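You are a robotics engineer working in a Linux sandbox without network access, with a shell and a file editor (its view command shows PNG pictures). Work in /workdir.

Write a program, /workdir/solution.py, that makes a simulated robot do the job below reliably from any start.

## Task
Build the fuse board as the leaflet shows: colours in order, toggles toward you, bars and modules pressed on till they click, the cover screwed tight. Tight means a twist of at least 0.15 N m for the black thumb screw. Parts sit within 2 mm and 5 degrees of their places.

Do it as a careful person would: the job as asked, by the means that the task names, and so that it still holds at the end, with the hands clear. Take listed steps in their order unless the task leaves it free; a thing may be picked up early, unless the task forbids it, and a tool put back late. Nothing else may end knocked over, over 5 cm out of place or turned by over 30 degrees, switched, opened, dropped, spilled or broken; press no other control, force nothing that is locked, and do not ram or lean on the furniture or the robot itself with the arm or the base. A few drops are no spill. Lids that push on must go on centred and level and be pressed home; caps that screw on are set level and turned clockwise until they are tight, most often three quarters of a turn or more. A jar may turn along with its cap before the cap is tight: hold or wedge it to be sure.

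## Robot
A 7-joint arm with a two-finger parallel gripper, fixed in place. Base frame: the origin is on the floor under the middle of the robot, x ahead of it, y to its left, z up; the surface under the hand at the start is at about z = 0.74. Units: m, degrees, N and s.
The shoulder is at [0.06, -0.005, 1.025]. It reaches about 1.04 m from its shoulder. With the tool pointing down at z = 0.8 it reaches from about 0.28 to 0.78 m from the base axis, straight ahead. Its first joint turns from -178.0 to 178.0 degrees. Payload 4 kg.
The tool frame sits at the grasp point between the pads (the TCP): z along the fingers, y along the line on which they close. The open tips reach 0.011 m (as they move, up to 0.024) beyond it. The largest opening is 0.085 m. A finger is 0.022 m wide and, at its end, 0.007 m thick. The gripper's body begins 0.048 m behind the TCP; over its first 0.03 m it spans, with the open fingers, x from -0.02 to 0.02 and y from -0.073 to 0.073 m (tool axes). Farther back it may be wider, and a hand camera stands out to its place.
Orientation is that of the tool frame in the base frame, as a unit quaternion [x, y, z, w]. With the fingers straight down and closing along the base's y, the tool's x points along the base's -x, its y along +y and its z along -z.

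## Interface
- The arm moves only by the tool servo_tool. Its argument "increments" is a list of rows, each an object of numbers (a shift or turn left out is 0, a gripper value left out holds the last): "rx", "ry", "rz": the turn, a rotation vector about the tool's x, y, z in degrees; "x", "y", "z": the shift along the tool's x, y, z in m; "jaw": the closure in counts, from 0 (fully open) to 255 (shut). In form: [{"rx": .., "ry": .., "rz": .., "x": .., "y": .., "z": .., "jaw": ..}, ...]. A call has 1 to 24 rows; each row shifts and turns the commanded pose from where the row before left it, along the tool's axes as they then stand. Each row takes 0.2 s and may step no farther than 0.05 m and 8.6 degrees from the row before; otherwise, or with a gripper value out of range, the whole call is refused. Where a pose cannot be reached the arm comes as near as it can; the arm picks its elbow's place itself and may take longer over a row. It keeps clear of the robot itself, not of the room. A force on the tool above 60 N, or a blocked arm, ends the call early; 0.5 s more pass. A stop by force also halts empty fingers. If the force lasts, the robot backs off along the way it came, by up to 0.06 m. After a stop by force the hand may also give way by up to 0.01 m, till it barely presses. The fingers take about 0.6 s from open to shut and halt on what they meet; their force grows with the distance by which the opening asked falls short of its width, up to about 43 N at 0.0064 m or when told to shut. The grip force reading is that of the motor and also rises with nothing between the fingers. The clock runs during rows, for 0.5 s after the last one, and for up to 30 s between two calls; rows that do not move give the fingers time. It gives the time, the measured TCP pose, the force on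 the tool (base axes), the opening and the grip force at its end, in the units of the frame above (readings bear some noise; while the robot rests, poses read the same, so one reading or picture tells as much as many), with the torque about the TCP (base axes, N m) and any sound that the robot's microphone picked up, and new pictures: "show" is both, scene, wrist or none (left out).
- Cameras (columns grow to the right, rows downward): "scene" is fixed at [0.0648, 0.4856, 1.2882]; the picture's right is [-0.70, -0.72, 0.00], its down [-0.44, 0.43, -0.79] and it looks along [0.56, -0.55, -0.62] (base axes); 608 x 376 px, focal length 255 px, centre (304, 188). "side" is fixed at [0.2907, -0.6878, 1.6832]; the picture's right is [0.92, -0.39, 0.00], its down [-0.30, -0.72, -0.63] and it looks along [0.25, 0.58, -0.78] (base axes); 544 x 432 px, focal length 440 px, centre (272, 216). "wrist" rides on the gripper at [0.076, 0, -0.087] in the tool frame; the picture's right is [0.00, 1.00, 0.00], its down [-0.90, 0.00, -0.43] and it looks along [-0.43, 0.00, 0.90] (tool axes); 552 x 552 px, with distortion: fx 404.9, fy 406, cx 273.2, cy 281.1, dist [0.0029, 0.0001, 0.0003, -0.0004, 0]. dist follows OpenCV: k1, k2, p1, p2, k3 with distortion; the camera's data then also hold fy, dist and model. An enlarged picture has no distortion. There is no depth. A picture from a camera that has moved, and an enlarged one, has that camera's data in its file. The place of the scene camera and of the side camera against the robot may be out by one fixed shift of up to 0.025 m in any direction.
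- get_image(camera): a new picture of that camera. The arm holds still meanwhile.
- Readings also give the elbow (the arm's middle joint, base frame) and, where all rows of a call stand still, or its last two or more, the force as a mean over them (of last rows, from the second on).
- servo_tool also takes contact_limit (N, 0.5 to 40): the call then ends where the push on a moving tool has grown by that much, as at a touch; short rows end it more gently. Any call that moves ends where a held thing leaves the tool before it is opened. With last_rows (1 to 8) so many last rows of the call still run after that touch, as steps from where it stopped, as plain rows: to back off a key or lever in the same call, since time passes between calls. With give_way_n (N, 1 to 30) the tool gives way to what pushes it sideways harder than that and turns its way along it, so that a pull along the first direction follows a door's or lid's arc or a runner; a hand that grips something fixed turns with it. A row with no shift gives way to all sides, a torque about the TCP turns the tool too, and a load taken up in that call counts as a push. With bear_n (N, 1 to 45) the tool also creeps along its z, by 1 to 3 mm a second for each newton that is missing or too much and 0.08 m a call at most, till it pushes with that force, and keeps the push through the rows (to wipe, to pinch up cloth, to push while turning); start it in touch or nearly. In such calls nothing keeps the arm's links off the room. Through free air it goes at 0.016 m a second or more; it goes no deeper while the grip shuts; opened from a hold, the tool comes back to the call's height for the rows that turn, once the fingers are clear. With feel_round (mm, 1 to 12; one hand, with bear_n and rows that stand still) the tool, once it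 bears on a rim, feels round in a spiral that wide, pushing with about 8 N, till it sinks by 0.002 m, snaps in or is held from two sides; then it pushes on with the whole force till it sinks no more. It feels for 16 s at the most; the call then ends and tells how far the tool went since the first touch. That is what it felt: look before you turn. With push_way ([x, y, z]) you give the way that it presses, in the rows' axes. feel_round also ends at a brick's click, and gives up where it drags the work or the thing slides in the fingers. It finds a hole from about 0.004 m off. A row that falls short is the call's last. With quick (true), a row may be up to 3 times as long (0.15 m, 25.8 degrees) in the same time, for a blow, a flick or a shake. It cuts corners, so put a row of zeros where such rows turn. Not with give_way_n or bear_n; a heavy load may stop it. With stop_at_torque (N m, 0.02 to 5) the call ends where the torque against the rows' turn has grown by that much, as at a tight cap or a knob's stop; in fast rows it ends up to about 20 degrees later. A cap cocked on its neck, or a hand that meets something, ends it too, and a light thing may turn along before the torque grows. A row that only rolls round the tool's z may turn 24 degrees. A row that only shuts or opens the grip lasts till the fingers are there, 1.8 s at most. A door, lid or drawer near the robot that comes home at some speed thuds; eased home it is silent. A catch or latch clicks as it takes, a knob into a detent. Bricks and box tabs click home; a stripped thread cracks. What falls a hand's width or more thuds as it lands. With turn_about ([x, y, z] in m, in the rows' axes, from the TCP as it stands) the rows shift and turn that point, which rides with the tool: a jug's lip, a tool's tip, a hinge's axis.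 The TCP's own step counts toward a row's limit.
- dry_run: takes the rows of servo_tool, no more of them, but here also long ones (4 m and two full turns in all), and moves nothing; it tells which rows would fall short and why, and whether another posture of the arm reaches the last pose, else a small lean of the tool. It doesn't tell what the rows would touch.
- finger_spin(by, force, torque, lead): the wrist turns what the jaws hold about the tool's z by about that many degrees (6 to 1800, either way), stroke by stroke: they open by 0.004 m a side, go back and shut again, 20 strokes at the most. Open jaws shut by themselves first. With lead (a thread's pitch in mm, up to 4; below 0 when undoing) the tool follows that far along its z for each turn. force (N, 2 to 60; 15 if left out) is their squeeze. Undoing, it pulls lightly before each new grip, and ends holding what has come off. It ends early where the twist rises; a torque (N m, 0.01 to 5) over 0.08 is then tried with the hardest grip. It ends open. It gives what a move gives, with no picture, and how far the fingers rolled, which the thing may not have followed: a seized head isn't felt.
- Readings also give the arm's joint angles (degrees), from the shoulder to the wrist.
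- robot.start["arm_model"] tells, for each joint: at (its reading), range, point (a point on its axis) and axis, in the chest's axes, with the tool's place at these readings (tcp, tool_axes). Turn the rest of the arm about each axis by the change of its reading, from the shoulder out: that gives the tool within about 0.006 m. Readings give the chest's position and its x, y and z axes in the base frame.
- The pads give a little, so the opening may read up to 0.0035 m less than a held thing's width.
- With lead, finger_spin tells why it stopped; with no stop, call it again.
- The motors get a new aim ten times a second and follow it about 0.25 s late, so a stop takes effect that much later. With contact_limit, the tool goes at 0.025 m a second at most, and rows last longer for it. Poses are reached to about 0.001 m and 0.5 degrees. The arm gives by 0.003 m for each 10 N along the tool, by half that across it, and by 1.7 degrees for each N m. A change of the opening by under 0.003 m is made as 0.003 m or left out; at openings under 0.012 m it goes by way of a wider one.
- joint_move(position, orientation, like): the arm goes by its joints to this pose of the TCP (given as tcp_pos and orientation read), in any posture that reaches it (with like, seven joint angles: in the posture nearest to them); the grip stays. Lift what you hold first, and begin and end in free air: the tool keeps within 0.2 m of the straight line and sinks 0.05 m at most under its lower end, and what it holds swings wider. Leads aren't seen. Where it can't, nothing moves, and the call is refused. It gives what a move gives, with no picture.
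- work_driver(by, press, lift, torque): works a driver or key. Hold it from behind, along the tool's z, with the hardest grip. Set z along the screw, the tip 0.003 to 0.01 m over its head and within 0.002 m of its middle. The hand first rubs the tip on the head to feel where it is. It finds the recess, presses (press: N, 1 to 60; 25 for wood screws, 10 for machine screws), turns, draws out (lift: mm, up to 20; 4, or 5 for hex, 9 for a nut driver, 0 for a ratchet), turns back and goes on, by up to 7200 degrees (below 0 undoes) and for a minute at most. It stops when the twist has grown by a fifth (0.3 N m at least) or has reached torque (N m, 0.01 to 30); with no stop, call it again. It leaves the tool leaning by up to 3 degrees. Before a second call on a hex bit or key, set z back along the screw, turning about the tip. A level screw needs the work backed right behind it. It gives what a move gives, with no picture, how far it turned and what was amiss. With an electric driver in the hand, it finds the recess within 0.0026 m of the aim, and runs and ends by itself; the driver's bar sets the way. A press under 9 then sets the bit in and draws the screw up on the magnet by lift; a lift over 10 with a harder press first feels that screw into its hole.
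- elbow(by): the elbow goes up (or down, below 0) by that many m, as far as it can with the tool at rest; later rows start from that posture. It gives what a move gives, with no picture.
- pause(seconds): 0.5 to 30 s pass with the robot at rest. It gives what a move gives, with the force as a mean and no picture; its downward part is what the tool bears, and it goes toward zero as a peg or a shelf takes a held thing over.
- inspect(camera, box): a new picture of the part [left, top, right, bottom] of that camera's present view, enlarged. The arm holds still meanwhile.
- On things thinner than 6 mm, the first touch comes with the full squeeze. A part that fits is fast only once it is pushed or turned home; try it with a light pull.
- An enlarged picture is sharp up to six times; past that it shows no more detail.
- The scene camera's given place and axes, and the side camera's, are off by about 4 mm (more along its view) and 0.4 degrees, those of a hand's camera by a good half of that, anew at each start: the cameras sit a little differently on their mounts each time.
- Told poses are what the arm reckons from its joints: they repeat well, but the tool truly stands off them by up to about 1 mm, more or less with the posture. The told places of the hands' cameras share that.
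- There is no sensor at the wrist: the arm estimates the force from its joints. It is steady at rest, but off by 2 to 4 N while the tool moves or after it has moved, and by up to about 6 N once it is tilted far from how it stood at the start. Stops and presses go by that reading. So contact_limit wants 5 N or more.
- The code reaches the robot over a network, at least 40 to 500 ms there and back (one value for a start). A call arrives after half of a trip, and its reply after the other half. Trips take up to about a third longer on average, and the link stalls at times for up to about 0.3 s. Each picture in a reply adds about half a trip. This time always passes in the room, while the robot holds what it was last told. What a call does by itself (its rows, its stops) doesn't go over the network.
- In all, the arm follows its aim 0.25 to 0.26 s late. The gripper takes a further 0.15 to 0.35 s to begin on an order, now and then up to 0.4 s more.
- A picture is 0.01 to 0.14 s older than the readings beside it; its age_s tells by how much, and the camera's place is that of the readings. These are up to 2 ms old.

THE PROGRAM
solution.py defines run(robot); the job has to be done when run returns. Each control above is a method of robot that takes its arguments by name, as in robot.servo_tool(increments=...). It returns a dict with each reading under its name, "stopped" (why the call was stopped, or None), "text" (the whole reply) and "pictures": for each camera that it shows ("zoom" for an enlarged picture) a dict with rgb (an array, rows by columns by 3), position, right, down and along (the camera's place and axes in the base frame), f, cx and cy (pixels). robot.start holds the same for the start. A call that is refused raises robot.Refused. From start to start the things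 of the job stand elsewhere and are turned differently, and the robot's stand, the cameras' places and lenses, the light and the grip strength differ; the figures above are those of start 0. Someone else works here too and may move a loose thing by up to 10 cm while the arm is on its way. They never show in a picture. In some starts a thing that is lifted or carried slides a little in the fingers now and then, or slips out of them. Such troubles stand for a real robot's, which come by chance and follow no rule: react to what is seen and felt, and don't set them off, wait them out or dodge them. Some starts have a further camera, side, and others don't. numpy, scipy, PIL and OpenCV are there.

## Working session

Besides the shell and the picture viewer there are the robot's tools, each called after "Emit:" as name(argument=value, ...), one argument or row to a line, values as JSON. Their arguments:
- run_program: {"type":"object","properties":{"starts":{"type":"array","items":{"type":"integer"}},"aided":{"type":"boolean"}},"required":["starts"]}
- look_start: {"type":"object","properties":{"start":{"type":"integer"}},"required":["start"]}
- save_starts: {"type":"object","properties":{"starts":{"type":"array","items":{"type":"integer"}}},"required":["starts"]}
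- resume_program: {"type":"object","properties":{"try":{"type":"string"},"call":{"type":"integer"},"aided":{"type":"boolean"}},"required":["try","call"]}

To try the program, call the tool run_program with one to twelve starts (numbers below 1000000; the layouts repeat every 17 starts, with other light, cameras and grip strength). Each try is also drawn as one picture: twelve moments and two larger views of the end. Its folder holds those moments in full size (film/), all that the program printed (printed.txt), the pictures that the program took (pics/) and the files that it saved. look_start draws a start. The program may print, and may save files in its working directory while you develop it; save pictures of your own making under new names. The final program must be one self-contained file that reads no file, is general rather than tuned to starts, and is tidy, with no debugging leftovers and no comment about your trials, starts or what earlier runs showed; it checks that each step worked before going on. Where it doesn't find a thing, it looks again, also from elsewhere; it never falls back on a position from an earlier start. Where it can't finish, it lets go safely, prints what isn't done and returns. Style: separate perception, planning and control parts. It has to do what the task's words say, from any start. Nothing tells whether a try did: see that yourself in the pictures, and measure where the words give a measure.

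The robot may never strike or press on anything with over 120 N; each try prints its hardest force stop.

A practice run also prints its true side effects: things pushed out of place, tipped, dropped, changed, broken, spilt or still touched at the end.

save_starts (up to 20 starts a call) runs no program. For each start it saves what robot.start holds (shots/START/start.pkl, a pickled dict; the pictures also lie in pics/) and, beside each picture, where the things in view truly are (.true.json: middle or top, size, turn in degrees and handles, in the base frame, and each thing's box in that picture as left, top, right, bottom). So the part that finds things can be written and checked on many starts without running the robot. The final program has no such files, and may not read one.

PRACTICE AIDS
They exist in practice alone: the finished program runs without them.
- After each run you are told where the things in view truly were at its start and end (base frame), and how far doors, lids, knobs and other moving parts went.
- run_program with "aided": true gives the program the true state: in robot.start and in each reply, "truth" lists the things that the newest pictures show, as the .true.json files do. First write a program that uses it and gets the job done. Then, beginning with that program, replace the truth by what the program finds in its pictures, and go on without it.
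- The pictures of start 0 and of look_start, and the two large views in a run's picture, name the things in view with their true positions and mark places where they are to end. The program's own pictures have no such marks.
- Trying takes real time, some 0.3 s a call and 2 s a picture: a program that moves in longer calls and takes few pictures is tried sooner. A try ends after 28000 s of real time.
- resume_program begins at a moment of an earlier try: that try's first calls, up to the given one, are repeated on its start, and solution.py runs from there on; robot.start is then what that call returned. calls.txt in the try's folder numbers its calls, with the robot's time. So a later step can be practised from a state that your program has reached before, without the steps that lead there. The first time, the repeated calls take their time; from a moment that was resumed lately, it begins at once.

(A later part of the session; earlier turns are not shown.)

```bash
cd /workdir; sed -n 321,603p src/h_job.py
```

```text
    def persist(self, name, step):
        """Tries a step until it is done. Whatever goes wrong, the hand is brought clear before it goes on."""
        self.shunned, self.in_work, self.clicks_before = [], None, self.hand.clicks
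        for _ in range(MOST_ATTEMPTS):
            try:
                if step():
                    return True
            except Exception as setback:
                print(f"Could not {name} yet: {setback}.")
                self.failures[self.in_work] += 1
                if not isinstance(setback, Surprise) or self.in_work is self.scene.case:
                    self.get_clear()
        self.get_clear()
        return False

    # ---- the case

    def square_case(self):
        """Carries the case by its rail to where it faces the robot, unless it stands well already."""
        case = self.find(self.scene.case)
        if self.in_work is None and any(thing.seat for thing in self.scene.parts) and self.planner.case_place() is None:
            return True
        self.examine(case, 3)
        place = self.planner.case_place()
        if place is None or self.failures[case] > 3:
            return True
        self.in_work = case
        onward = self.planner.hand_costs(place, grips_of(CASE), self.router.obstacles(case))
        grip = self.planner.choose_grip(case, onward)
        if grip is None:
            return True
        self.pick(case, grip)
        self.put_down(place)
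        return False

    # ---- from the table to the hand

    def spare(self, seat):
        """The loose thing for a seat that lies in the case already, or else promises the least trouble."""
        things = [t for t in self.scene.things if t.kind is seat.kind and t.seat is None]
        astray = [t for t in things if t.frame is None and t.last_seen is not None]
        if astray or all(t.frame is None for t in things):
            self.look_for((astray + things)[0])
        known = [t for t in things if t.frame is not None]
        if not known:
            raise Setback("it is not to be seen")
        return min(known, key=lambda t: (not self.scene.in_case(t), self.failures[t] // 2, t is not self.in_work,
                                         t.frame[2, 2] < 0.95, t.middle[0]))

    def take(self, thing, seat):
        """Picks up a part for a seat, or else moves what keeps the hand from it; True if it holds the part."""
        self.from_rest, from_hand = self.planner.outlook(thing, seat)
        grip = self.planner.choose_grip(thing, from_hand, self.shunned)
        if grip is None:
            self.set_aside(self.planner.blocker(thing, seat) or thing)
            return False
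        self.shunned.append(thing.frame @ grip.frames[0])
        self.pick(thing, grip)
        self.check_hold()
        return True

    def set_aside(self, thing):
        self.examine(thing)
        onward = self.planner.rest_costs(thing, grips_of(thing.kind)).min(0)
        grip = self.planner.choose_grip(thing, onward, self.shunned)
        if grip is None:
            raise Setback(f"the hand cannot get at the {thing.kind.name}")
        self.shunned.append(thing.frame @ grip.frames[0])
        self.pick(thing, grip)
        self.put_down(self.planner.any_rest(self.hand.hold), check=False)

    # ---- from the hand to the seat

    def fill(self, seat):
        """Brings a part one move nearer to its seat; True once it is home."""
        self.find(seat.base)
        if seat.kind is COMB:
            self.find(self.scene.module_tray)
        if self.hand.hold is None:
            thing = self.in_work = self.spare(seat)
            if self.settle(thing, seat, self.examine(thing, 3 if thing.kind in (ENTRY, SCREW) else 2)):
                return True
            if self.push_on_top(thing, seat) or not self.take(thing, seat):
                return False
        thing = self.hand.hold.thing
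        target, place = self.planner.destination(self.hand.hold, seat, self.from_rest)
        if target is None:
            self.put_down(place)
            return False
        self.insert(target, place)
        self.let_go()
        thing.frame = raised(target.base.frame @ place, target.proud)
        if target is not seat:
            return False
        return self.settle(thing, seat, [self.camera.snap(thing.middle, max(thing.shape.radius + 0.02, 0.06))])

    def insert(self, seat, place):
        """Slides the held thing into a seat and presses it till it clicks, with a few tries."""
        hand, base = self.hand, seat.base
        for _ in range(3):
            base.doubt = math.hypot(base.doubt, 0.6 * MM)
            home = self.approach(seat, place)
            if home is not None and self.slide_in(seat, home) and self.press(seat, place):
                return
            self.failures[seat] += 1
            hand.bear(2, 3)
            clear = base.frame[2, 3] + place[2, 3] + seat.depth + 0.012
            hand.line(raised(hand.aim, clear - hand.hold.thing.frame[2, 3]), 0.005)
            hand.anchor()
        self.get_clear()
        self.examine(base, 3)
        raise Setback("it does not go in")

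    def approach(self, seat, place):
        """Brings the held thing to the seat's gate; returns the tool pose for home, or None if it is held up.

        A part of the row passes its neighbour's top with room to spare, and then keeps close to its side."""
        hand = self.hand
        along, across = seat.base.frame[:3, :2].T * MM
        nudge = np.array(NUDGES[self.failures[seat] % len(NUDGES)]) @ (along, across) - 0.5 * along * seat.in_row
        self.travel(raised(seat.base.frame @ place @ inverse(hand.hold.frame), seat.depth + 0.012))
        deep = seat.depth > seat.gate + LOW_HOVER
        home = self.line_up(seat, place, 1.2 * MM if deep else 0.5 * MM)
        if deep:
            hand.line(pose(seat.depth * Z + (2.5 * along + nudge) * seat.in_row) @ home, 0.004, contact_limit=10)
            hand.line(raised(hand.aim, -0.01), 0.004, contact_limit=10)
            hover = raised(home, seat.gate + LOW_HOVER)
            if not hand.line(hover, 0.004, contact_limit=10):
                if hand.tool[2, 3] - home[2, 3] > seat.depth - 0.01:
                    return None
                hand.line(raised(hand.aim, hover[2, 3] - hand.aim[2, 3]), 0.004, contact_limit=12)
            home = self.line_up(seat, place, 0.5 * MM)
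        home = pose(nudge) @ home
        hand.steer(raised(home, seat.gate + MM), Z, 4, point=hand.hold.frame[:3, 3])
        return home

    def line_up(self, seat, place, error):
        """Looks at the held thing and its seat in one picture; returns the tool pose for home."""
        base, picture = seat.base, self.check_hold(0.06)
        for doubt, support in ((base.doubt, 0.3), (GRAVE_DOUBT, 0.45)):
            fit = self.scene.locate(base, [picture], base.frame @ place, doubt)
            if fit.support > support:
                base.doubt = doubt
                base.adjust(fit.as_seen_in(picture), base.frame @ place, error)
                break
        else:
            if fit.sight > 0.02 and self.failures[base, seat] < 2:
                self.failures[base, seat] += 1
                self.withdraw()
                base.lose()
                raise Surprise(f"the {base.kind.name} is not where it was")
        return base.frame @ place @ inverse(self.hand.hold.frame)

    def slide_in(self, seat, home):
        """Lowers the held thing as far as it goes freely, feeling for the way if need be; True if far enough."""
        hand = self.hand
        for limit in (7, 11, 15) if seat.force else (7, 10):
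            hand.lower(hand.tool[2, 3] - home[2, 3] + 5 * MM, limit, 0.003)
            if hand.tool[2, 3] - home[2, 3] < seat.catch:
                return True
        if self.failures[seat] and not seat.in_row:
            hand.bear(9, feel_round=3)
            hand.lower(hand.tool[2, 3] - home[2, 3] + 5 * MM, 7, 0.003)
        return hand.tool[2, 3] - home[2, 3] < seat.catch

    def press(self, seat, place):
        """Presses the held thing home; False if it has not found its place, and must not be let go.

        A click draws the part to its very place, which tells where its base is."""
        hand, base = self.hand, seat.base
        if seat.in_row:
            for force in (seat.force, seat.force + 12):
                if not self.clicked:
                    hand.bear(force)
            if not self.clicked:
                return False
        elif seat.force and not self.clicked:
            hand.nudge_down(seat.force)
        hand.bear(2, 5)
        offset = (hand.hold.thing.frame - base.frame @ place)[:3, 3]
        if seat.force and self.clicked and abs(offset[2]) < 2.5 * MM:
            base.adjust(pose(offset) @ base.frame, base.frame @ place, 0.5 * MM)
        return self.clicked or not seat.force or offset[2] < 3 * MM

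    def push_on_top(self, thing, seat):
        """Presses with shut fingers on a part that is in its holes but has not clicked; False if that is no use."""
        distance, angle = thing.kind.gap(thing.frame, seat.frame)
        unclicked = seat.force and not seat.in_row and not self.clicked
        if not unclicked or distance > 7 * MM or angle > 8 or self.failures[thing, seat] > 2:
            return False
        tool = self.planner.fingertips_on(thing)
        if tool is None:
            return False
        self.failures[thing, seat] += 1
        self.travel(raised(tool, 0.015), 0.0)
        self.hand.lower(0.025, 7, 0.003)
        self.hand.bear(seat.force + 12)
        self.hand.bear(2, 3)
        self.back_off(0.0)
        return True

    def settle(self, thing, seat, pictures):
        """Counts a part as fitted if these pictures show it in its seat, and it has clicked where it should."""
        if not self.scene.in_case(thing) or (seat.force and not self.clicked):
            return False
        part = Fit(thing.kind, thing.frame, self.scene.views(pictures, thing), FREE / 8)
        seen = inverse(self.scene.locate(seat.base, pictures, seat.frame, seat.base.doubt).frame) @ part.frame
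        home = thing.kind.gap(seen, seat.place)[0] < 8 * MM if seat.force else seat.holds(seen)
        if home and plausible(part, 0.4):
            thing.settle(seat, seen if thing.kind is SCREW else thing.kind.nearest(seat.place, seen))
        return thing.seat is seat

    # ---- the screws

    def tighten(self, seat):
        """Turns a screw that stands in its hole until it holds against the torque, and sees that it is down."""
        case = self.find(seat.base)
        if self.in_work is not None:
            self.examine(case, 3)
        screw = self.in_work = next((thing for thing in self.scene.parts if thing.seat is seat), None)
        if screw is None:
            self.fill(seat)
            return False
        tight = self.turn_down(screw, seat, float(np.clip(self.screw_height(screw, seat), 0, seat.catch)))
        screw.frame = raised(seat.frame, 0 if tight else seat.proud / 2)
        if self.screw_height(screw, seat) > 0.6 * seat.proud or not tight:
            raise Setback("it is not down tight")
        return True

    def screw_height(self, screw, seat):
        """How high over home a screw stands, from close pictures. They also tell just where its hole is."""
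        self.examine(screw)
        offset = (screw.frame - seat.frame)[:3, 3]
        if np.linalg.norm(offset[:2]) > 5 * MM:
            screw.lose()
            raise Setback("it does not stand in its hole")
        seat.base.frame = pose(0.8 * offset * (1, 1, 0)) @ seat.base.frame
        screw.frame = raised(seat.frame, offset[2])
        return offset[2]

    def turn_down(self, screw, seat, height):
        """Turns a screw stroke by stroke, by some more than its height asks; True if it held against the torque."""
        hand = self.hand
        tight, stiff, span = False, False, None
        while not tight and height > -4 * THREAD_PITCH:
            stroke = self.planner.stroke(screw, seat.frame, max(height, 0))
            if stroke is None:
                raise Setback("the fingers have no room to turn it")
            tool, first, last = stroke
            start = tool @ turned(Z, first)
            if span is None or not span[0] <= first <= span[1]:
                self.withdraw()
                self.travel(raised(start, 0.02), KNOB_CLEAR)
                hand.line(raised(start, 4 * MM), 0.004, contact_limit=12)
            else:
                hand.roll(math.degrees(polar(start)[5] - polar(hand.aim)[5]))
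            if gap(hand.tool, hand.aim)[0] > 4 * MM or hand.stopped or not hand.line(start, 0.004):
                raise Setback("something is in the fingers' way")
            span = first, last
            if stiff or height < -3 * THREAD_PITCH:
                tight, stiff = hand.twist_tight(min(last - first, 70), TIGHT_TORQUE), False
            else:
                stiff = self.roll_knob(last - first)
            height -= THREAD_PITCH * max(polar(hand.tool)[5] - polar(start)[5], 0.3) / (2 * math.pi)
        self.back_off(KNOB_CLEAR)
        return tight

    def roll_knob(self, angle):
        """Takes hold of the knob between the fingers, turns it and lets go; True if it grew stiff."""
        hand = self.hand
        hand.set_opening(KNOB_WIDTH - 3 * MM)
        try:
            if hand.opening < KNOB_WIDTH - 2 * MM:
                raise Setback("the fingers did not get hold of it")
            return not hand.roll(angle, stop_at_torque=STIFF_TORQUE)
        finally:
            hand.set_opening(KNOB_CLEAR)


def run(robot):
    undone = Builder(robot).build()
    print("Not done: " + "; ".join(undone) + "." if undone else "The fuse board is built.")
```

```bash
cd /workdir; sed -n 130,473p src/f_plan.py
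```

```text
    """Tool poses from one to the other, round the arm's axis, in steps of about this size at most."""
    first, change = polar(start), polar(goal) - polar(start)
    length = np.linalg.norm(change[:3] * (max(first[1], first[1] + change[1]), 1, 1))
    turning = math.degrees(np.linalg.norm(change[3:5]) + abs(change[5] - change[0]) + 0.3 * abs(change[0]))
    count = max(1, math.ceil(max(length / shift, turning / angle)))
    steps = np.r_[0.35, 0.7, np.ones(count - 1), 0.6, 0.25] if eased else np.ones(count)
    return unpolar(first + np.outer(np.cumsum(steps) / steps.sum(), change))


def backed(tools, distance):
    return tools @ pose((0, 0, -distance))


class Hold:
    """A thing in the hand: its pose in the tool frame, the width held, and where it was taken from."""

    def __init__(self, thing, frame, width):
        self.thing, self.frame, self.width, self.origin = thing, frame, width, thing.frame

    @property
    def grip(self):
        return Grips([inverse(self.frame)], [self.width], [0.0])

    @property
    def boxes(self):
        return self.thing.shape.boxes.at(self.frame)

    @property
    def pivot(self):
        """The middle of what lies between the pads."""
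        points = carry(self.frame, self.thing.shape.filling)
        points = points[(abs(points[:, 0]) < PAD_HALF_WIDTH) & (points[:, 2] < tip_reach(self.width))]
        return points.mean(0) * (1, 0, 1) if len(points) else tip_reach(self.width) * Z


def laden_boxes(opening, hold):
    return hand_boxes(round(opening, 3)) + (hold.boxes if hold else Boxes.none())


class Router:
    """Finds ways on which the hand, and what it holds, keeps clear of all known things."""

    def __init__(self, arm, scene):
        self.arm, self.scene = arm, scene

    def obstacles(self, *left_out):
        return self.scene.obstacles(*left_out) + TABLE_BOX

    def via(self, tool, height, radius):
        """The pose above a tool pose, drawn in to a radius and as far as the arm's reach asks."""
        values = np.tile(polar(tool), (12, 1))
        values[:, 2] = max(height, tool[2, 3])
        values[:, 1] = min(radius, values[0, 1]) - 0.012 * np.arange(12)
        tools = unpolar(values)
        return tools[np.isfinite(self.arm.strain(tools)).argmax()]

    def route(self, start, goal, opening, hold=None, low=False):
        """The corners of a clear way, or None. Long ways keep above all things, unless `low`."""
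        boxes = laden_boxes(opening, hold)
        obstacles = self.obstacles(hold and hold.thing)
        ends = boxes.clearance([start, goal], obstacles)
        least_bend = min(6, *self.arm.bend(np.array([start, goal]))) - 3
        far = np.linalg.norm(start[:2, 3] - goal[:2, 3]) > 0.1 and not low
        hanging = max(tool[2, 3] - boxes.at(tool).lowest() for tool in (start, goal))
        base = max(start[2, 3], goal[2, 3], CRUISE_Z + hanging if far else 0)
        direct = [[goal]] if not far or min(start[2, 3], goal[2, 3]) > CRUISE_Z + hanging else []
        detours = ([self.via(tool, base + lift, drawn_in)
                    for tool, drawn_in in ((start, 1), (start, radius), (goal, radius), (goal, 1))] + [goal]
                   for lift in (0, 0.015, 0.03, 0.05, 0.08, 0.12, 0.17) for radius in (1, 0.55, 0.44, 0.38, 0.32))
        for way in itertools.chain(direct, detours):
            corners = [start]
            for corner in way:
                if not np.allclose(corner, corners[-1], atol=3e-4):
                    corners.append(corner)
            if len(corners) == 1:
                return [goal]
            tools = np.concatenate([sweep(a, b, 0.008, 3) for a, b in zip(corners, corners[1:])])
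            offsets = tools[:, None] - np.array([start, goal])
            aside = (np.linalg.norm(offsets[..., :2, 3], axis=2)
                     + 0.07 * np.linalg.norm(offsets[..., :3, :3], axis=(2, 3)))
            wanted = np.minimum((ends - 1.5 * MM + 0.1 * aside).min(1), 0.012)
            under_way = np.linalg.norm(offsets[..., :3, 3], axis=2).min(1) > 0.03
            if (boxes.clearance(tools, obstacles) >= wanted).all() and self._in_reach(tools[under_way], least_bend):
                return corners[1:]
        return None

    def _in_reach(self, tools, least_bend):
        if not len(tools):
            return True
        return self.arm.bend(tools).min() > least_bend and np.isfinite(self.arm.strain(tools[::3])).mean() > 0.8

    def viewpoints(self, thing, mount, hold, start, count, before=()):
        """Tool poses from which the camera sees a thing well, from sides that differ."""
        middle, distance = thing.middle, 0.165 + 0.8 * thing.shape.radius
        tools, sides = [], []
        for slant, azimuth in [(0, 0)] + list(itertools.product((18, 33, 48), range(0, 360, 30))):
            side = turn(Z, azimuth) @ turn(Y, slant) @ Z
            swing = turn(turn(Z, azimuth) @ Y, slant) @ turn(Z, heading(middle))
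            for roll in (0, 45, -45, 90, -90, 125, -125):
                camera = pose(middle + distance * side, swing @ turn(Z, roll) @ np.c_[-Y, -X, -Z] @ turn(X, -7))
                tools.append(camera @ inverse(mount))
                sides.append(side)
        tools, sides = np.array(tools), np.array(sides)
        costs = self.arm.strain(tools) + (lean(tools) / 60) ** 2
        usable = np.isfinite(costs) & (lean(tools) < 68)
        tools, sides, costs = tools[usable], sides[usable], costs[usable]
        room = laden_boxes(FULL_OPENING, hold).clearance(tools, self.obstacles(hold and hold.thing), 0.03)
        costs[room < 0.022] = np.inf
        probes = carry(thing.frame, thing.shape.filling[:40])
        for side in np.unique(sides, axis=0):
            costs[(sides == side).all(1)] += 4 * self.scene.hidden(middle + distance * side, probes, thing).mean()
        chosen, taken = [], [unit(eye - middle) for eye in before]
        values = np.array([polar(tool) for tool in tools]).reshape(-1, 6)
        while len(chosen) < count and np.isfinite(costs).any():
            travel = abs(values - polar(chosen[-1] if chosen else start)) @ (0.5, 1, 1, 0.15, 0.15, 0.35)
            alike = sum(np.exp(-(np.degrees(np.arccos(np.clip(sides @ side, -1, 1))) / 38) ** 2) for side in taken)
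            k = (costs + travel + 3 * alike + 0.8 * (sides[:, 2] > 0.9)).argmin()
            chosen.append(tools[k])
            taken.append(sides[k])
            costs[k] = np.inf
        return chosen


# ======================================================================================
# Planning: from where a thing lies to its seat, by way of the mat if it has to be turned
# ======================================================================================

REGRASP_COST = 2.5
MOST_LEAN = 63
LEAST_GAP = 2.5 * MM
STAND_OFF = 0.035
KNOB_CLEAR = KNOB_WIDTH + 7 * MM
ASKEW = (0, 6, -6, 12, -12, 20, -20, 35, -35, 60, -60, 90, -90)


def opened(width, gap_per_side):
    return round(min(width + 2 * gap_per_side, FULL_OPENING), 4)


def crowding(room):
    """The cost of passing something this closely."""
    return np.where(room > 0.4 * MM, 1.5 * np.exp(-room / (1.5 * MM)), np.inf)


class Planner:
    """Chooses grips, and places to set things down."""

    def __init__(self, router):
        self.router, self.arm, self.scene = router, router.arm, router.scene

    def hand_costs(self, frame, grips, obstacles, rise=0.03):
        """What each grip costs on a thing at this pose, where the hand comes or goes along its own
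        axis, and rises or sinks with the thing."""
        tools = frame @ grips.frames
        costs = np.where(lean(tools) < MOST_LEAN, 0.7 * (lean(tools) / 45) ** 2, np.inf)
        live = np.flatnonzero(np.isfinite(costs))
        poses = tools[live], raised(tools[live], 0.02), backed(tools[live], STAND_OFF)
        costs[live] += np.max([self.arm.strain(each) for each in poses], axis=0)
        for width in np.unique(grips.widths):
            room = np.full(len(grips), 0.008)
            wide = opened(width, LEAST_GAP)
            for opening, poses in [(width, tools), (wide, tools),
                                   (wide, backed(tools, 0.012)), (wide, backed(tools, STAND_OFF)),
                                   (width, raised(tools, rise / 2)), (width, raised(tools, rise))]:
                live = np.flatnonzero(np.isfinite(costs) & (grips.widths == width) & (room > 0))
                room[live] = np.minimum(room[live], hand_boxes(opening).clearance(poses[live], obstacles, 0.008))
            costs += np.where(grips.widths == width, crowding(room), 0)
        return costs

    def seat_costs(self, thing, grips, seat):
        """For each grip, the cost of seating the thing with it, and which twin of the seat suits it."""
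        twins, obstacles = seat.base.frame @ np.array(seat.twins()), self.router.obstacles(thing)
        costs = np.array([self.hand_costs(twin, grips, obstacles) for twin in twins])
        costs += seat.upright * (lean(twins[0] @ grips.frames) / 45) ** 2
        way_in = [raised(twins[0], height) for height in np.linspace(0, seat.depth + 0.03, 8)]
        loose = sum((part.boxes for part in self.scene.loose(thing)), Boxes.none())
        return costs.min(0) + crowding(thing.shape.boxes.clearance(way_in, loose).min() - 2 * MM), costs.argmin(0)

    def stands(self, kind):
        """Seats in which a thing that cannot stand by itself may wait to be taken another way."""
        tray = self.scene.module_tray
        return [comb_stand(tray)] if kind is COMB and tray.frame is not None else []

    def rest_costs(self, thing, grips):
        """For each way to rest on the bare mat, and then for each stand, the cost of each grip."""
        rows = []
        for rotation in rests(thing.kind):
            tools = lying(thing.kind, rotation, (0.5, 0)) @ grips.frames
            room = np.zeros(len(grips))
            for width in np.unique(grips.widths):
                live = (grips.widths == width) & (lean(tools) < MOST_LEAN)
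                room[live] = np.minimum(*(hand_boxes(opening).clearance(tools[live], TABLE_BOX, 0.008)
                                          for opening in (width, opened(width, LEAST_GAP))))
            rows.append(crowding(room - 0.5 * MM) + 0.7 * (lean(tools) / 45) ** 2 + 2 * (lean(tools) > 50))
        return np.array(rows + [self.seat_costs(thing, grips, stand)[0] for stand in self.stands(thing.kind)])

    def outlook(self, thing, seat):
        """The cost of getting to the seat: from each rest by each grip, and from each grip in the hand."""
        grips = grips_of(thing.kind)
        seating, resting = self.seat_costs(thing, grips, seat)[0], self.rest_costs(thing, grips)
        from_hand = seating
        for _ in range(4):
            from_rest = grips.costs + resting + from_hand
            from_hand = np.minimum(seating, (resting + REGRASP_COST + from_rest.min(1)[:, None]).min(0))
        return from_rest, from_hand

    def choose_grip(self, thing, onward, shunned=()):
        """The grip whose own cost and `onward` cost are least, or None. Tool poses that have failed are shunned."""
        grips = grips_of(thing.kind)
        costs = grips.costs + onward
        live = np.flatnonzero(np.isfinite(costs))
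        costs[live] += self.hand_costs(thing.frame, grips[live], self.router.obstacles(thing))
        tools = thing.frame @ grips.frames
        for tool in shunned:
            alike = np.einsum("nij,ij->n", tools[:, :3, :3], tool[:3, :3]) > 2.96
            costs += 2 * (alike & (np.linalg.norm(tools[:, :3, 3] - tool[:3, 3], axis=1) < 0.03))
        return grips[costs.argmin()] if np.isfinite(costs).any() else None

    def blocker(self, thing, seat):
        """A loose part that is in the way of all routes of a thing to its seat, or None."""
        places = [thing.middle] + [stand.frame[:3, 3] for stand in self.stands(thing.kind) + [seat]]
        distances = {part: np.linalg.norm(part.middle - places, axis=1).min() for part in self.scene.loose(thing)}
        frames = {part: part.frame for part in sorted(distances, key=distances.get)[:4] if distances[part] < 0.2}
        try:
            for part in frames:
                part.frame = None
                if self.choose_grip(thing, self.outlook(thing, seat)[1]) is not None:
                    return part
        finally:
            for part, frame in frames.items():
                part.frame = frame
        return None

    def widest(self, tool, width, thing):
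        """How far the fingers may open round a thing without coming near others."""
        tools, obstacles = [backed(tool, distance) for distance in (0, 0.012, STAND_OFF)], self.router.obstacles(thing)
        openings = [opened(width, gap_mm * MM) for gap_mm in (LEAST_GAP / MM, 4, 6, 8)]
        rooms = [hand_boxes(opening).clearance(tools, obstacles, 3 * MM).min() for opening in openings]
        return max(opening for opening, room in zip(openings, rooms) if room >= rooms[0] - 0.2 * MM)

    def scoop(self, tool, thing):
        """The tool poses in which one open finger goes down beside a thing that barely fits, and pushes it along."""
        steps = [(3, 10), (1, 10), (-1, 10), (-2.5, 10), (-3, 8), (-3.5, 6), (-4, 4), (-4.5, 2), (-5, 0)]
        ways, costs = [], []
        for side in SIDES:
            tip = pose((0, side * FULL_OPENING / 2, tip_reach(FULL_OPENING)))
            ways.append([tool @ shift_mm(y=side * aside) @ tip @ turned(X, side * cant) @ inverse(tip)
                         for aside, cant in steps])
            room = hand_boxes(FULL_OPENING).clearance(ways[-1], self.router.obstacles(thing)).min()
            costs.append(min(self.arm.strain(backed(ways[-1][0], 0.025))[0], 20) + min(crowding(room), 3))
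        return ways[np.argmin(costs)]

    def fingertips_on(self, thing):
        """The tool pose in which the shut fingers stand upright on top of a thing, or None."""
        top = thing.shape.corners[:, 2].max() + tip_reach(0)
        asides, yaws = np.array(list(itertools.product(range(-6, 7, 3), range(0, 360, 30)))).T
        frames = [pose((0, aside * MM, top), turn(Z, yaw) @ CAMERA_AWAY) for aside, yaw in zip(asides, yaws)]
        touches = Grips(frames, np.zeros(len(frames)), abs(asides) / 6)
        costs = touches.costs + self.hand_costs(thing.frame, touches, self.router.obstacles(thing))
        return thing.frame @ frames[costs.argmin()] if np.isfinite(costs).any() else None

    def destination(self, hold, seat, from_rest):
        """Where to take a held thing: a seat and the pose on its base, or None and a pose on the mat."""
        thing, turns = hold.thing, rests(hold.thing.kind)
        costs = np.r_[self.rest_costs(thing, hold.grip)[:, 0] + REGRASP_COST + from_rest.min(1) + 0.5,
                      self.seat_costs(thing, hold.grip, seat)[0]]
        for k in np.argsort(costs)[:np.isfinite(costs).sum()]:
            if k >= len(turns):
                chosen = (self.stands(thing.kind) + [seat])[k - len(turns)]
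                return chosen, chosen.twins()[self.seat_costs(thing, hold.grip, chosen)[1][0]]
            frame = self.rest_place(hold, turns[k], from_rest[k])
            if frame is not None:
                return None, frame
        return None, self.any_rest(hold)

    def any_rest(self, hold):
        """A place on the mat for a held thing, at worst where it was taken from."""
        thing, turns = hold.thing, rests(hold.thing.kind)
        if thing.kind is CASE:
            free = CASE.shape.outline.clearance(levelled(thing.frame), self.scene.obstacles(thing))[0] > 2 * MM
            return levelled(thing.frame) if free else hold.origin
        if carry(hold.origin, thing.shape.hull)[:, 2].min() < TABLE_Z + 3 * MM:
            turns = turns + [hold.origin[:3, :3]]
        places = (self.rest_place(hold, rotation) for rotation in turns)
        return next((frame for frame in places if frame is not None), hold.origin)

    def rest_place(self, hold, rotation, onward=None):
        """A free place and heading at which to set a thing down, so that it can be taken up again.

        It should lie well away from the table's edge, and not far out of the way."""
        kind, obstacles = hold.thing.kind, self.router.obstacles(hold.thing)
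        spots = area_grid(0.04, ((0.32, 0.70), (-0.52, 0.53))).reshape(-1, 3)
        spots = spots[self.scene.table.holds(spots[:, :2], 0.6 * kind.shape.radius + 0.04)]
        post = Boxes(np.array([(0, 0, 0.06)]), np.eye(3)[None], np.array([(0.001, 0.001, 0.058)]))
        things = self.scene.obstacles(hold.thing)
        free = post.clearance([pose(spot) for spot in spots], things, 0.3) - 0.6 * kind.shape.radius
        way = sum(np.linalg.norm(spots[:, :2] - end, axis=1) for end in (hold.thing.middle[:2], (0.5, 0)))
        spot_costs = 2 * np.exp(-free / 0.04) + 6 * np.exp(-self.scene.table.inset(spots) / 0.06) + 1.2 * way
        best = np.argsort(spot_costs)[:40]
        frames = np.array([lying(kind, turn(Z, yaw) @ rotation, spots[k]) for k in best for yaw in range(0, 360, 20)])
        costs = np.repeat(spot_costs[best], 18)
        costs[kind.shape.outline.clearance(frames, things) < 0.012] = np.inf
        following = [] if onward is None else [grips_of(kind)[onward.argmin()]]
        for grip in [hold.grip] + following:
            each = Grips(frames @ grip.frames[0], np.repeat(grip.widths, len(frames)), costs)
            turned_round = Grips(each.frames @ turned(Z, 180), each.widths, costs)
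            options = [each] if grip not in following else [each, turned_round]
            costs = costs + np.min([self.hand_costs(np.eye(4), option, obstacles) for option in options], axis=0)
        return frames[costs.argmin()] if np.isfinite(costs).any() else None

    def case_place(self):
        """The pose in which the case faces the robot best within easy reach; None if it stands as well now."""
        case = self.scene.case
        spots = area_grid(0.01, ((0.42, 0.62), (-0.25, 0.15))).reshape(-1, 3)
        spots = spots[self.scene.table.holds(spots[:, :2], 0.11)]
        rotations = [turn(Z, -90 + askew) for askew in ASKEW]
        frames = np.array([pose(spot, rotation) for rotation in rotations for spot in spots])
        room = case.shape.outline.clearance(frames, self.scene.obstacles(case), 0.03)
        frames, room = np.r_[[case.frame], frames[room > 6 * MM]], np.r_[0.03, room[room > 6 * MM]]
        loose = sum(np.exp(-case.shape.outline.clearance(frames, part.shape.outline.at(part.frame), 0.12) / 0.025)
                    for part in self.scene.loose())
        askew = np.degrees(np.arccos(np.clip(frames[:, 0, 1], -1, 1)))
        costs = (((frames[:, 0, 3] - 0.52) / 0.06) ** 2 + (frames[:, 1, 3] / 0.3) ** 2 + askew / 8
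                 + 4 * np.exp(-room / 0.006) + 2 * loose)
        costs[0] += 20 * (angle_between(case.frame[:3, 2], Z) > 1.5)
        return frames[costs.argmin()] if costs.min() < costs[0] - 1.2 else None

    def stroke(self, screw, axis, height):
        """How to turn a screw that stands so high over home: the tool pose and the rolls free from it, or None.

        The hand may dip as it rolls, so it keeps well above what it passes over."""
        rolls, obstacles = np.arange(-240, 241, 4), self.router.obstacles(screw)
        tool = axis @ pose((0, 0, KNOB_TOP + height - 10 * MM + tip_reach(KNOB_WIDTH)), CAMERA_AWAY)
        tools, wrist = np.array([tool @ turned(Z, roll) for roll in rolls]), np.degrees(polar(tool)[5]) + rolls
        room = np.minimum(*(hand_boxes(KNOB_CLEAR).clearance(raised(tools, -dip), obstacles) for dip in (0, 2 * MM)))
        runs, count = ndimage.label((room > 1.2 * MM) & (abs(wrist) < 125) & np.isfinite(self.arm.strain(tools)))
        longest = max((rolls[runs == run + 1] for run in range(count)), key=len, default=None)
        return None if longest is None else (tool, longest[0], longest[-1])


def lying(kind, rotation, spot):
    """The pose of a thing turned so, with its middle over a spot of the mat and touching it."""
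    place = np.r_[spot[:2], TABLE_Z] - rotation @ kind.shape.middle * (1, 1, 0)
    return pose(place - Z * (kind.shape.hull @ rotation[2]).min(), rotation)
```

```bash
cd /workdir; cat src/g_control.py; cat dev/t_rest.py; cat dev/lib.py
```

```text
# ======================================================================================
# Control: the hand and its camera
# ======================================================================================

JAW_STEP = 0.334 * MM
MOST_ROWS = 24
ROW_KEYS = ("x", "y", "z", "rx", "ry", "rz")


class Setback(Exception):
    """Something did not go as planned; the step may be tried again."""


class Refusal(Setback):
    """The robot would not make a move."""


class Surprise(Setback):
    """Things are not where they were thought to be; the hand may keep what it holds while plans are made afresh."""


class Hand:
    """Moves the tool by poses, and keeps the latest readings."""

    def __init__(self, robot):
        self.robot, self.hold, self.clicks = robot, None, 0
        self._note(robot.start)
        self.aim = self.tool

    def _note(self, reply):
        self.tool = pose(reply["tcp_pos"], Rotation.from_quat(reply["orientation"]).as_matrix())
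        self.opening, self.stopped = reply["gripper_width"], reply.get("stopped")
        self.joints, self.push = reply["joint angles"], reply["wrist_force"][2]
        heard = str(reply.get("heard"))
        self.clicks += ("snap" in heard or "click" in heard) - ("pop" in heard)
        if self.hold:
            self.hold.thing.frame = self.tool @ self.hold.frame

    @property
    def wound_up(self):
        """Whether the wrist is bent back or turned so far that it will soon meet its ends."""
        return self.joints[5] < 0 or abs(self.joints[4]) > 135

    def _call(self, control, **arguments):
        try:
            self._note(control(**arguments))
        except self.robot.Refused as refusal:
            self.aim = self.tool
            raise Refusal(f"the robot refused a move ({refusal})") from refusal
        if self.stopped:
            self.aim = self.tool
        if self.hold and self.opening < self.hold.width - 5.5 * MM:
            self.hold.thing.lose()
            self.hold = None
            raise Setback("it slipped out of the fingers")
        return not self.stopped

    def servo(self, tools, opening=None, **options):
        """Steps through commanded poses; False if the arm was stopped. What is held stays held."""
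        for first in range(0, len(tools), MOST_ROWS):
            rows = []
            for tool in tools[first:first + MOST_ROWS]:
                step = twist(inverse(self.aim) @ tool)
                rows.append(dict(zip(ROW_KEYS, np.r_[step[:3], np.degrees(step[3:])].tolist())))
                self.aim = tool
            if opening is not None and self.hold is None:
                rows[0]["jaw"] = int(np.clip(round((FULL_OPENING - opening) / JAW_STEP), 0, 255))
            if not self._call(self.robot.servo_tool, increments=rows, **options):
                return False
        return True

    def anchor(self):
        """In free air the commanded pose is close to the measured one; True if it was thought to be."""
        distance, angle = gap(self.aim, self.tool)
        if distance > 2 * MM or angle > 1:
            self.aim = self.tool
        return self.aim is not self.tool

    def line(self, goal, step=0.015, **options):
        """Goes straight to a commanded pose."""
        start = self.aim
        change = twist(inverse(start) @ goal)
        count = math.ceil(max(np.linalg.norm(change[:3]) / step, np.linalg.norm(change[3:]) / 0.1, 1e-3))
        return self.servo([start @ untwist(change * (k + 1) / count) for k in range(count)], **options)

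    def lower(self, distance, limit, step=0.004):
        """Goes down until something pushes back; True if nothing did."""
        return self.line(raised(self.aim, -distance), step, contact_limit=limit)

    def bear(self, force, rows=8, **options):
        """Pushes straight down with a force."""
        self.servo([self.aim] * rows, bear_n=force, push_way=(-self.tool[2, :3]).tolist(), **options)
        self.aim = self.tool

    def nudge_down(self, force):
        """Pushes down in small steps up to a force, but not on after a click or once the fingers slide."""
        height, clicks = self.tool[2, 3], self.clicks
        for _ in range(9):
            moved = self.servo([raised(self.aim, -2 * MM)])
            if not moved or self.push > force or self.clicks > clicks or height - self.tool[2, 3] > 1.8 * MM:
                break
        self.aim = self.tool

    def steer(self, goal, way, stages, limit=8.0, point=(0, 0, 0)):
        """Goes along a direction to a goal in stages. Each takes out some of the error that the last one
        left at a point of the tool."""
        left = way * (way @ (self.tool - goal)[:3, 3])
        mark, shift, swing = self.aim, np.zeros(3), np.zeros(3)
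        for k in range(1, stages + 1):
            shift += 0.6 * (carry(mark, point) - carry(self.tool, point))
            swing += 0.3 * twist(inverse(self.tool) @ mark)[3:]
            mark = pose(left * (1 - k / stages)) @ goal
            if not self.line(pose(shift) @ mark @ untwist(np.r_[0, 0, 0, swing]), 0.004, contact_limit=limit):
                return False
        return True

    def follow(self, corners, opening=None, pace=1.0):
        """Travels by way of the corners of a route; False if it did not get to the last one."""
        starts = [self.aim] + corners[:-1]
        tools = np.concatenate([sweep(a, b, 0.034 * pace, 7.5 * pace, eased=True) for a, b in zip(starts, corners)])
        if not self.servo(tools, opening):
            return False
        if not self.anchor() and gap(self.tool, corners[-1])[0] < 0.02:
            self.line(corners[-1], 0.008)
            self.anchor()
        distance, angle = gap(self.tool, corners[-1])
        return distance < 4 * MM and angle < 2.5

    def jump(self, goal, joints):
        """Goes by the joints, which also sets the arm's posture; False if the robot found no way."""
        self.aim = goal
        with contextlib.suppress(Refusal):
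            return self._call(self.robot.joint_move, position=goal[:3, 3].tolist(), like=joints.tolist(),
                              orientation=Rotation.from_matrix(goal[:3, :3]).as_quat().tolist())
        return False

    def roll(self, angle, **options):
        """Turns about the tool's axis."""
        count = max(1, math.ceil(abs(angle) / 23))
        return self.servo([self.aim @ turned(Z, angle * (k + 1) / count) for k in range(count)], **options)

    def twist_tight(self, angle, torque):
        """Turns what is between the fingers by an angle at most; True if it held against the torque."""
        self._call(self.robot.finger_spin, by=float(angle), force=20, torque=torque, lead=THREAD_PITCH / MM)
        self.aim = self.tool
        return "torque asked" in str(self.stopped)

    def set_opening(self, opening):
        self.servo([self.aim], opening)


class Camera:
    """Takes enlarged pictures with the hand's camera, and corrects its told place."""

    def __init__(self, hand):
        self.hand, self.correction, self.gains = hand, np.eye(4), 1.0
        self.lens = hand.robot.start["pictures"]["wrist"]
        self.told_mount, self.mounts = inverse(hand.tool) @ self.told(self.lens), []

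    @staticmethod
    def told(data):
        left, _, right = np.linalg.svd(np.c_[data["right"], data["down"], data["along"]])
        return pose(data["position"], left @ right)

    @property
    def mount(self):
        return self.told_mount @ self.correction

    def snap(self, target=None, radius=None):
        """A picture of the whole view, or of so much of it as shows a sphere round the target."""
        size = len(self.lens["rgb"])
        middle, half = np.full(2, size / 2), size // 2
        if target is not None:
            local = carry(inverse(self.hand.tool @ self.mount), target)
            middle = local[:2] / max(local[2], 0.02) * self.lens["f"] + (self.lens["cx"], self.lens["cy"])
            half = int(np.clip(radius / max(local[2], 0.02) * self.lens["f"], size / 10, size // 2))
        left, top = (int(value) for value in np.clip(middle - half, 0, size - 2 * half))
        box = [left, top, left + 2 * half, top + 2 * half]
        data = self.hand.robot.inspect(camera="wrist", box=box)["pictures"]["zoom"]
        told = self.told(data)
        self.mounts.append(twist(inverse(self.hand.tool) @ told))
        self.told_mount = untwist(np.median(self.mounts[:15], 0))
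        centre, tool = (data["cx"] - 0.5, data["cy"] - 0.5), told @ inverse(self.told_mount)
        return Picture(np.ascontiguousarray(data["rgb"]), told @ self.correction, data["f"], centre, tool,
                       self.hand.opening, self.gains)
exec(open('/workdir/dev/lib.py').read())
import re
from multiprocessing import Pool
def inset(t,p): return -(np.asarray(p)[...,:2]@t.planes[:,:2].T+t.planes[:,2]).max(-1)
def one(run):
    out=[]
    steps=[(int(m.group(2)),m.group(1)) for m in re.finditer(r'== \d+ (.*?) call (\d+)',open(f'/workdir/runs/{run}/log.txt').read())]
    for n,name in steps:
        if not name.startswith('fit'): continue
        s,sc,seats,pl=getstate(run,n); ro=pl.router
        seat=next(x for x in seats if not any(t.seat is x for t in sc.things))
        c=[t for t in sc.things if t.kind is seat.kind and not t.seat and t.frame is not None]
        if not c: continue
        th=min(c,key=lambda t:(t.frame[2,2]<0.95,t.middle[0]))
        fr,fh=pl.outlook(th,seat); line=''; L=0; edge=1; k=0; strain=0; t0=time.time()
        for k in range(5):
            g=pl.choose_grip(th,fh)
            if g is None: line+='NO GRIP'; break
            h=Hold(th,inverse(g.frames[0]),g.widths[0]); s_,f=pl.destination(h,seat,fr)
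            if s_: f=s_.base.frame@f
            a=raised(th.frame@g.frames[0],0.03); b=raised(f@g.frames[0],0.03+(s_.depth if s_ else 0))
            cs=ro.route(a,b,h.width,h)
            if cs is None: line+=' NOROUTE'
            else:
                T=np.concatenate([sweep(u,v,0.01,3) for u,v in zip([a]+cs,cs)])@h.frame
                P=T[:,:3,:3]@th.shape.middle+T[:,:3,3]; L+=np.linalg.norm(np.diff(P[:,:2],axis=0),axis=1).sum()
                e=inset(sc.table,P); risk=np.exp(-e/0.05).sum()*0.01
                edge=min(edge,e.min()); strain+=risk
            line+=f' {(th.middle[:2]*1000).round().astype(int)} l{lean(a):.0f} s{pl.arm.strain(th.frame@g.frames[0])[0]:.1f} c{g.costs[0]:.1f} > s{pl.arm.strain(f@g.frames[0])[0]:.1f}'
            th.frame=f
            if s_ is seat: break
        out.append((run,th.kind.name,k,L,edge,strain,line,time.time()-t0))
    return out
if __name__=='__main__':
    runs=[r[5:] for p in sys.argv[1].split(',') for r in sorted(glob.glob(f'runs/{p}_start*'))]
    with Pool(4) as p: R=sum(p.map(one,runs),[])
    if len(sys.argv)>2:
        for r in R:
            if r[2]: print(r[0],r[1][:8],r[2],f'L{r[3]:.2f} e{r[4]:.2f} r{r[5]:.2f}',r[6],f'{r[7]:.1f}s')
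    G=[r for r in R if r[2]]
    print('n',len(R),'regrasps',sum(r[2] for r in R),'L',sum(r[3] for r in G),'risk',sum(r[5] for r in G),'risk direct',sum(r[5] for r in R if not r[2]),'edge pct',np.percentile([r[4] for r in G],[0,10,25,50]),'bad',[r[:2] for r in R if 'NO' in r[6]],'t',max(r[7] for r in R))
import sys,glob,time,pickle,os; sys.path.insert(0,'/workdir/dev')
os.environ['OMP_NUM_THREADS']=os.environ['OPENBLAS_NUM_THREADS']='1'
for _f in sorted(glob.glob('/workdir/src/*.py')): exec(compile(open(_f).read(),_f,'exec'))
from mont import load,mont
cv2.setNumThreads(1)
np.set_printoptions(precision=2,suppress=True,linewidth=170)
def told(p):
    U,_,W=np.linalg.svd(np.c_[p['right'],p['down'],p['along']]); return pose(p['position'],U@W)
def mount(S): return untwist(np.mean([twist(inverse(p['tool'])@told(p)) for p in S if 'tool' in p],0))
def pic(p,M,C=np.eye(4),gains=1.0): return Picture(p['rgb'],told(p)@C,p['f'],(p['cx']-.5,p['cy']-.5),told(p)@inverse(M),p['width'],gains)
def overlay(p,items,sc=1,view=None,im=None):
    im=cv2.resize(p.rgb if im is None else im,None,fx=sc,fy=sc,interpolation=cv2.INTER_CUBIC)
    for k,T in items:
        i,_=visible_edges(k.shape,carry(inverse(T),p.eye)); P=carry(T,k.shape.edge_points[i])
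        if view is not None: P=P[view.in_sight(P)[1]]
        for u in (p.project(P)[0]+.5)*sc-.5:
            if abs(u).max()<5000: cv2.circle(im,tuple((u*16).round().astype(int)),12,(255,0,255),-1,cv2.LINE_AA,4)
    return im
def shade_im(p): return cv2.resize(np.array([v[0] for v in SHADES.values()],np.uint8)[p.shades],None,fx=2,fy=2,interpolation=cv2.INTER_NEAREST)
def ypr(T): return np.r_[T[:3,3]*1000,Rotation.from_matrix(T[:3,:3]).as_euler('ZYX',degrees=True)].round(1)
def getp(run,n):
    d=pickle.load(open(glob.glob(f'/workdir/runs/{run}*/p/{n}.pkl')[0],'rb')); p=Picture(cv2.imdecode(d['png'],1),*d['args']); sc=Scene()
    for t,f in zip(sc.things,d['frames']): t.frame=f
    sc.table=Table([(0,0),(0,1),(1,0)]); sc.table.planes=d['table']; p.d=d; return p,sc
def getstate(run,n):
    s=pickle.load(open(glob.glob(f'/workdir/runs/{run}*/state{n}.pkl')[0],'rb')); sc=Scene(); seats=leaflet_seats(sc.case)
    sc.table=Table([(0,0),(0,1),(1,0)]); sc.table.planes=s['table']
    for t,f,z in zip(sc.things,s['frames'],s['seats']):
        t.frame=f
        if z is not None: t.settle(seats[z],inverse(sc.case.frame)@f)
    arm=Arm(s['start']); R=Router(arm,sc); return s,sc,seats,Planner(R)
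```

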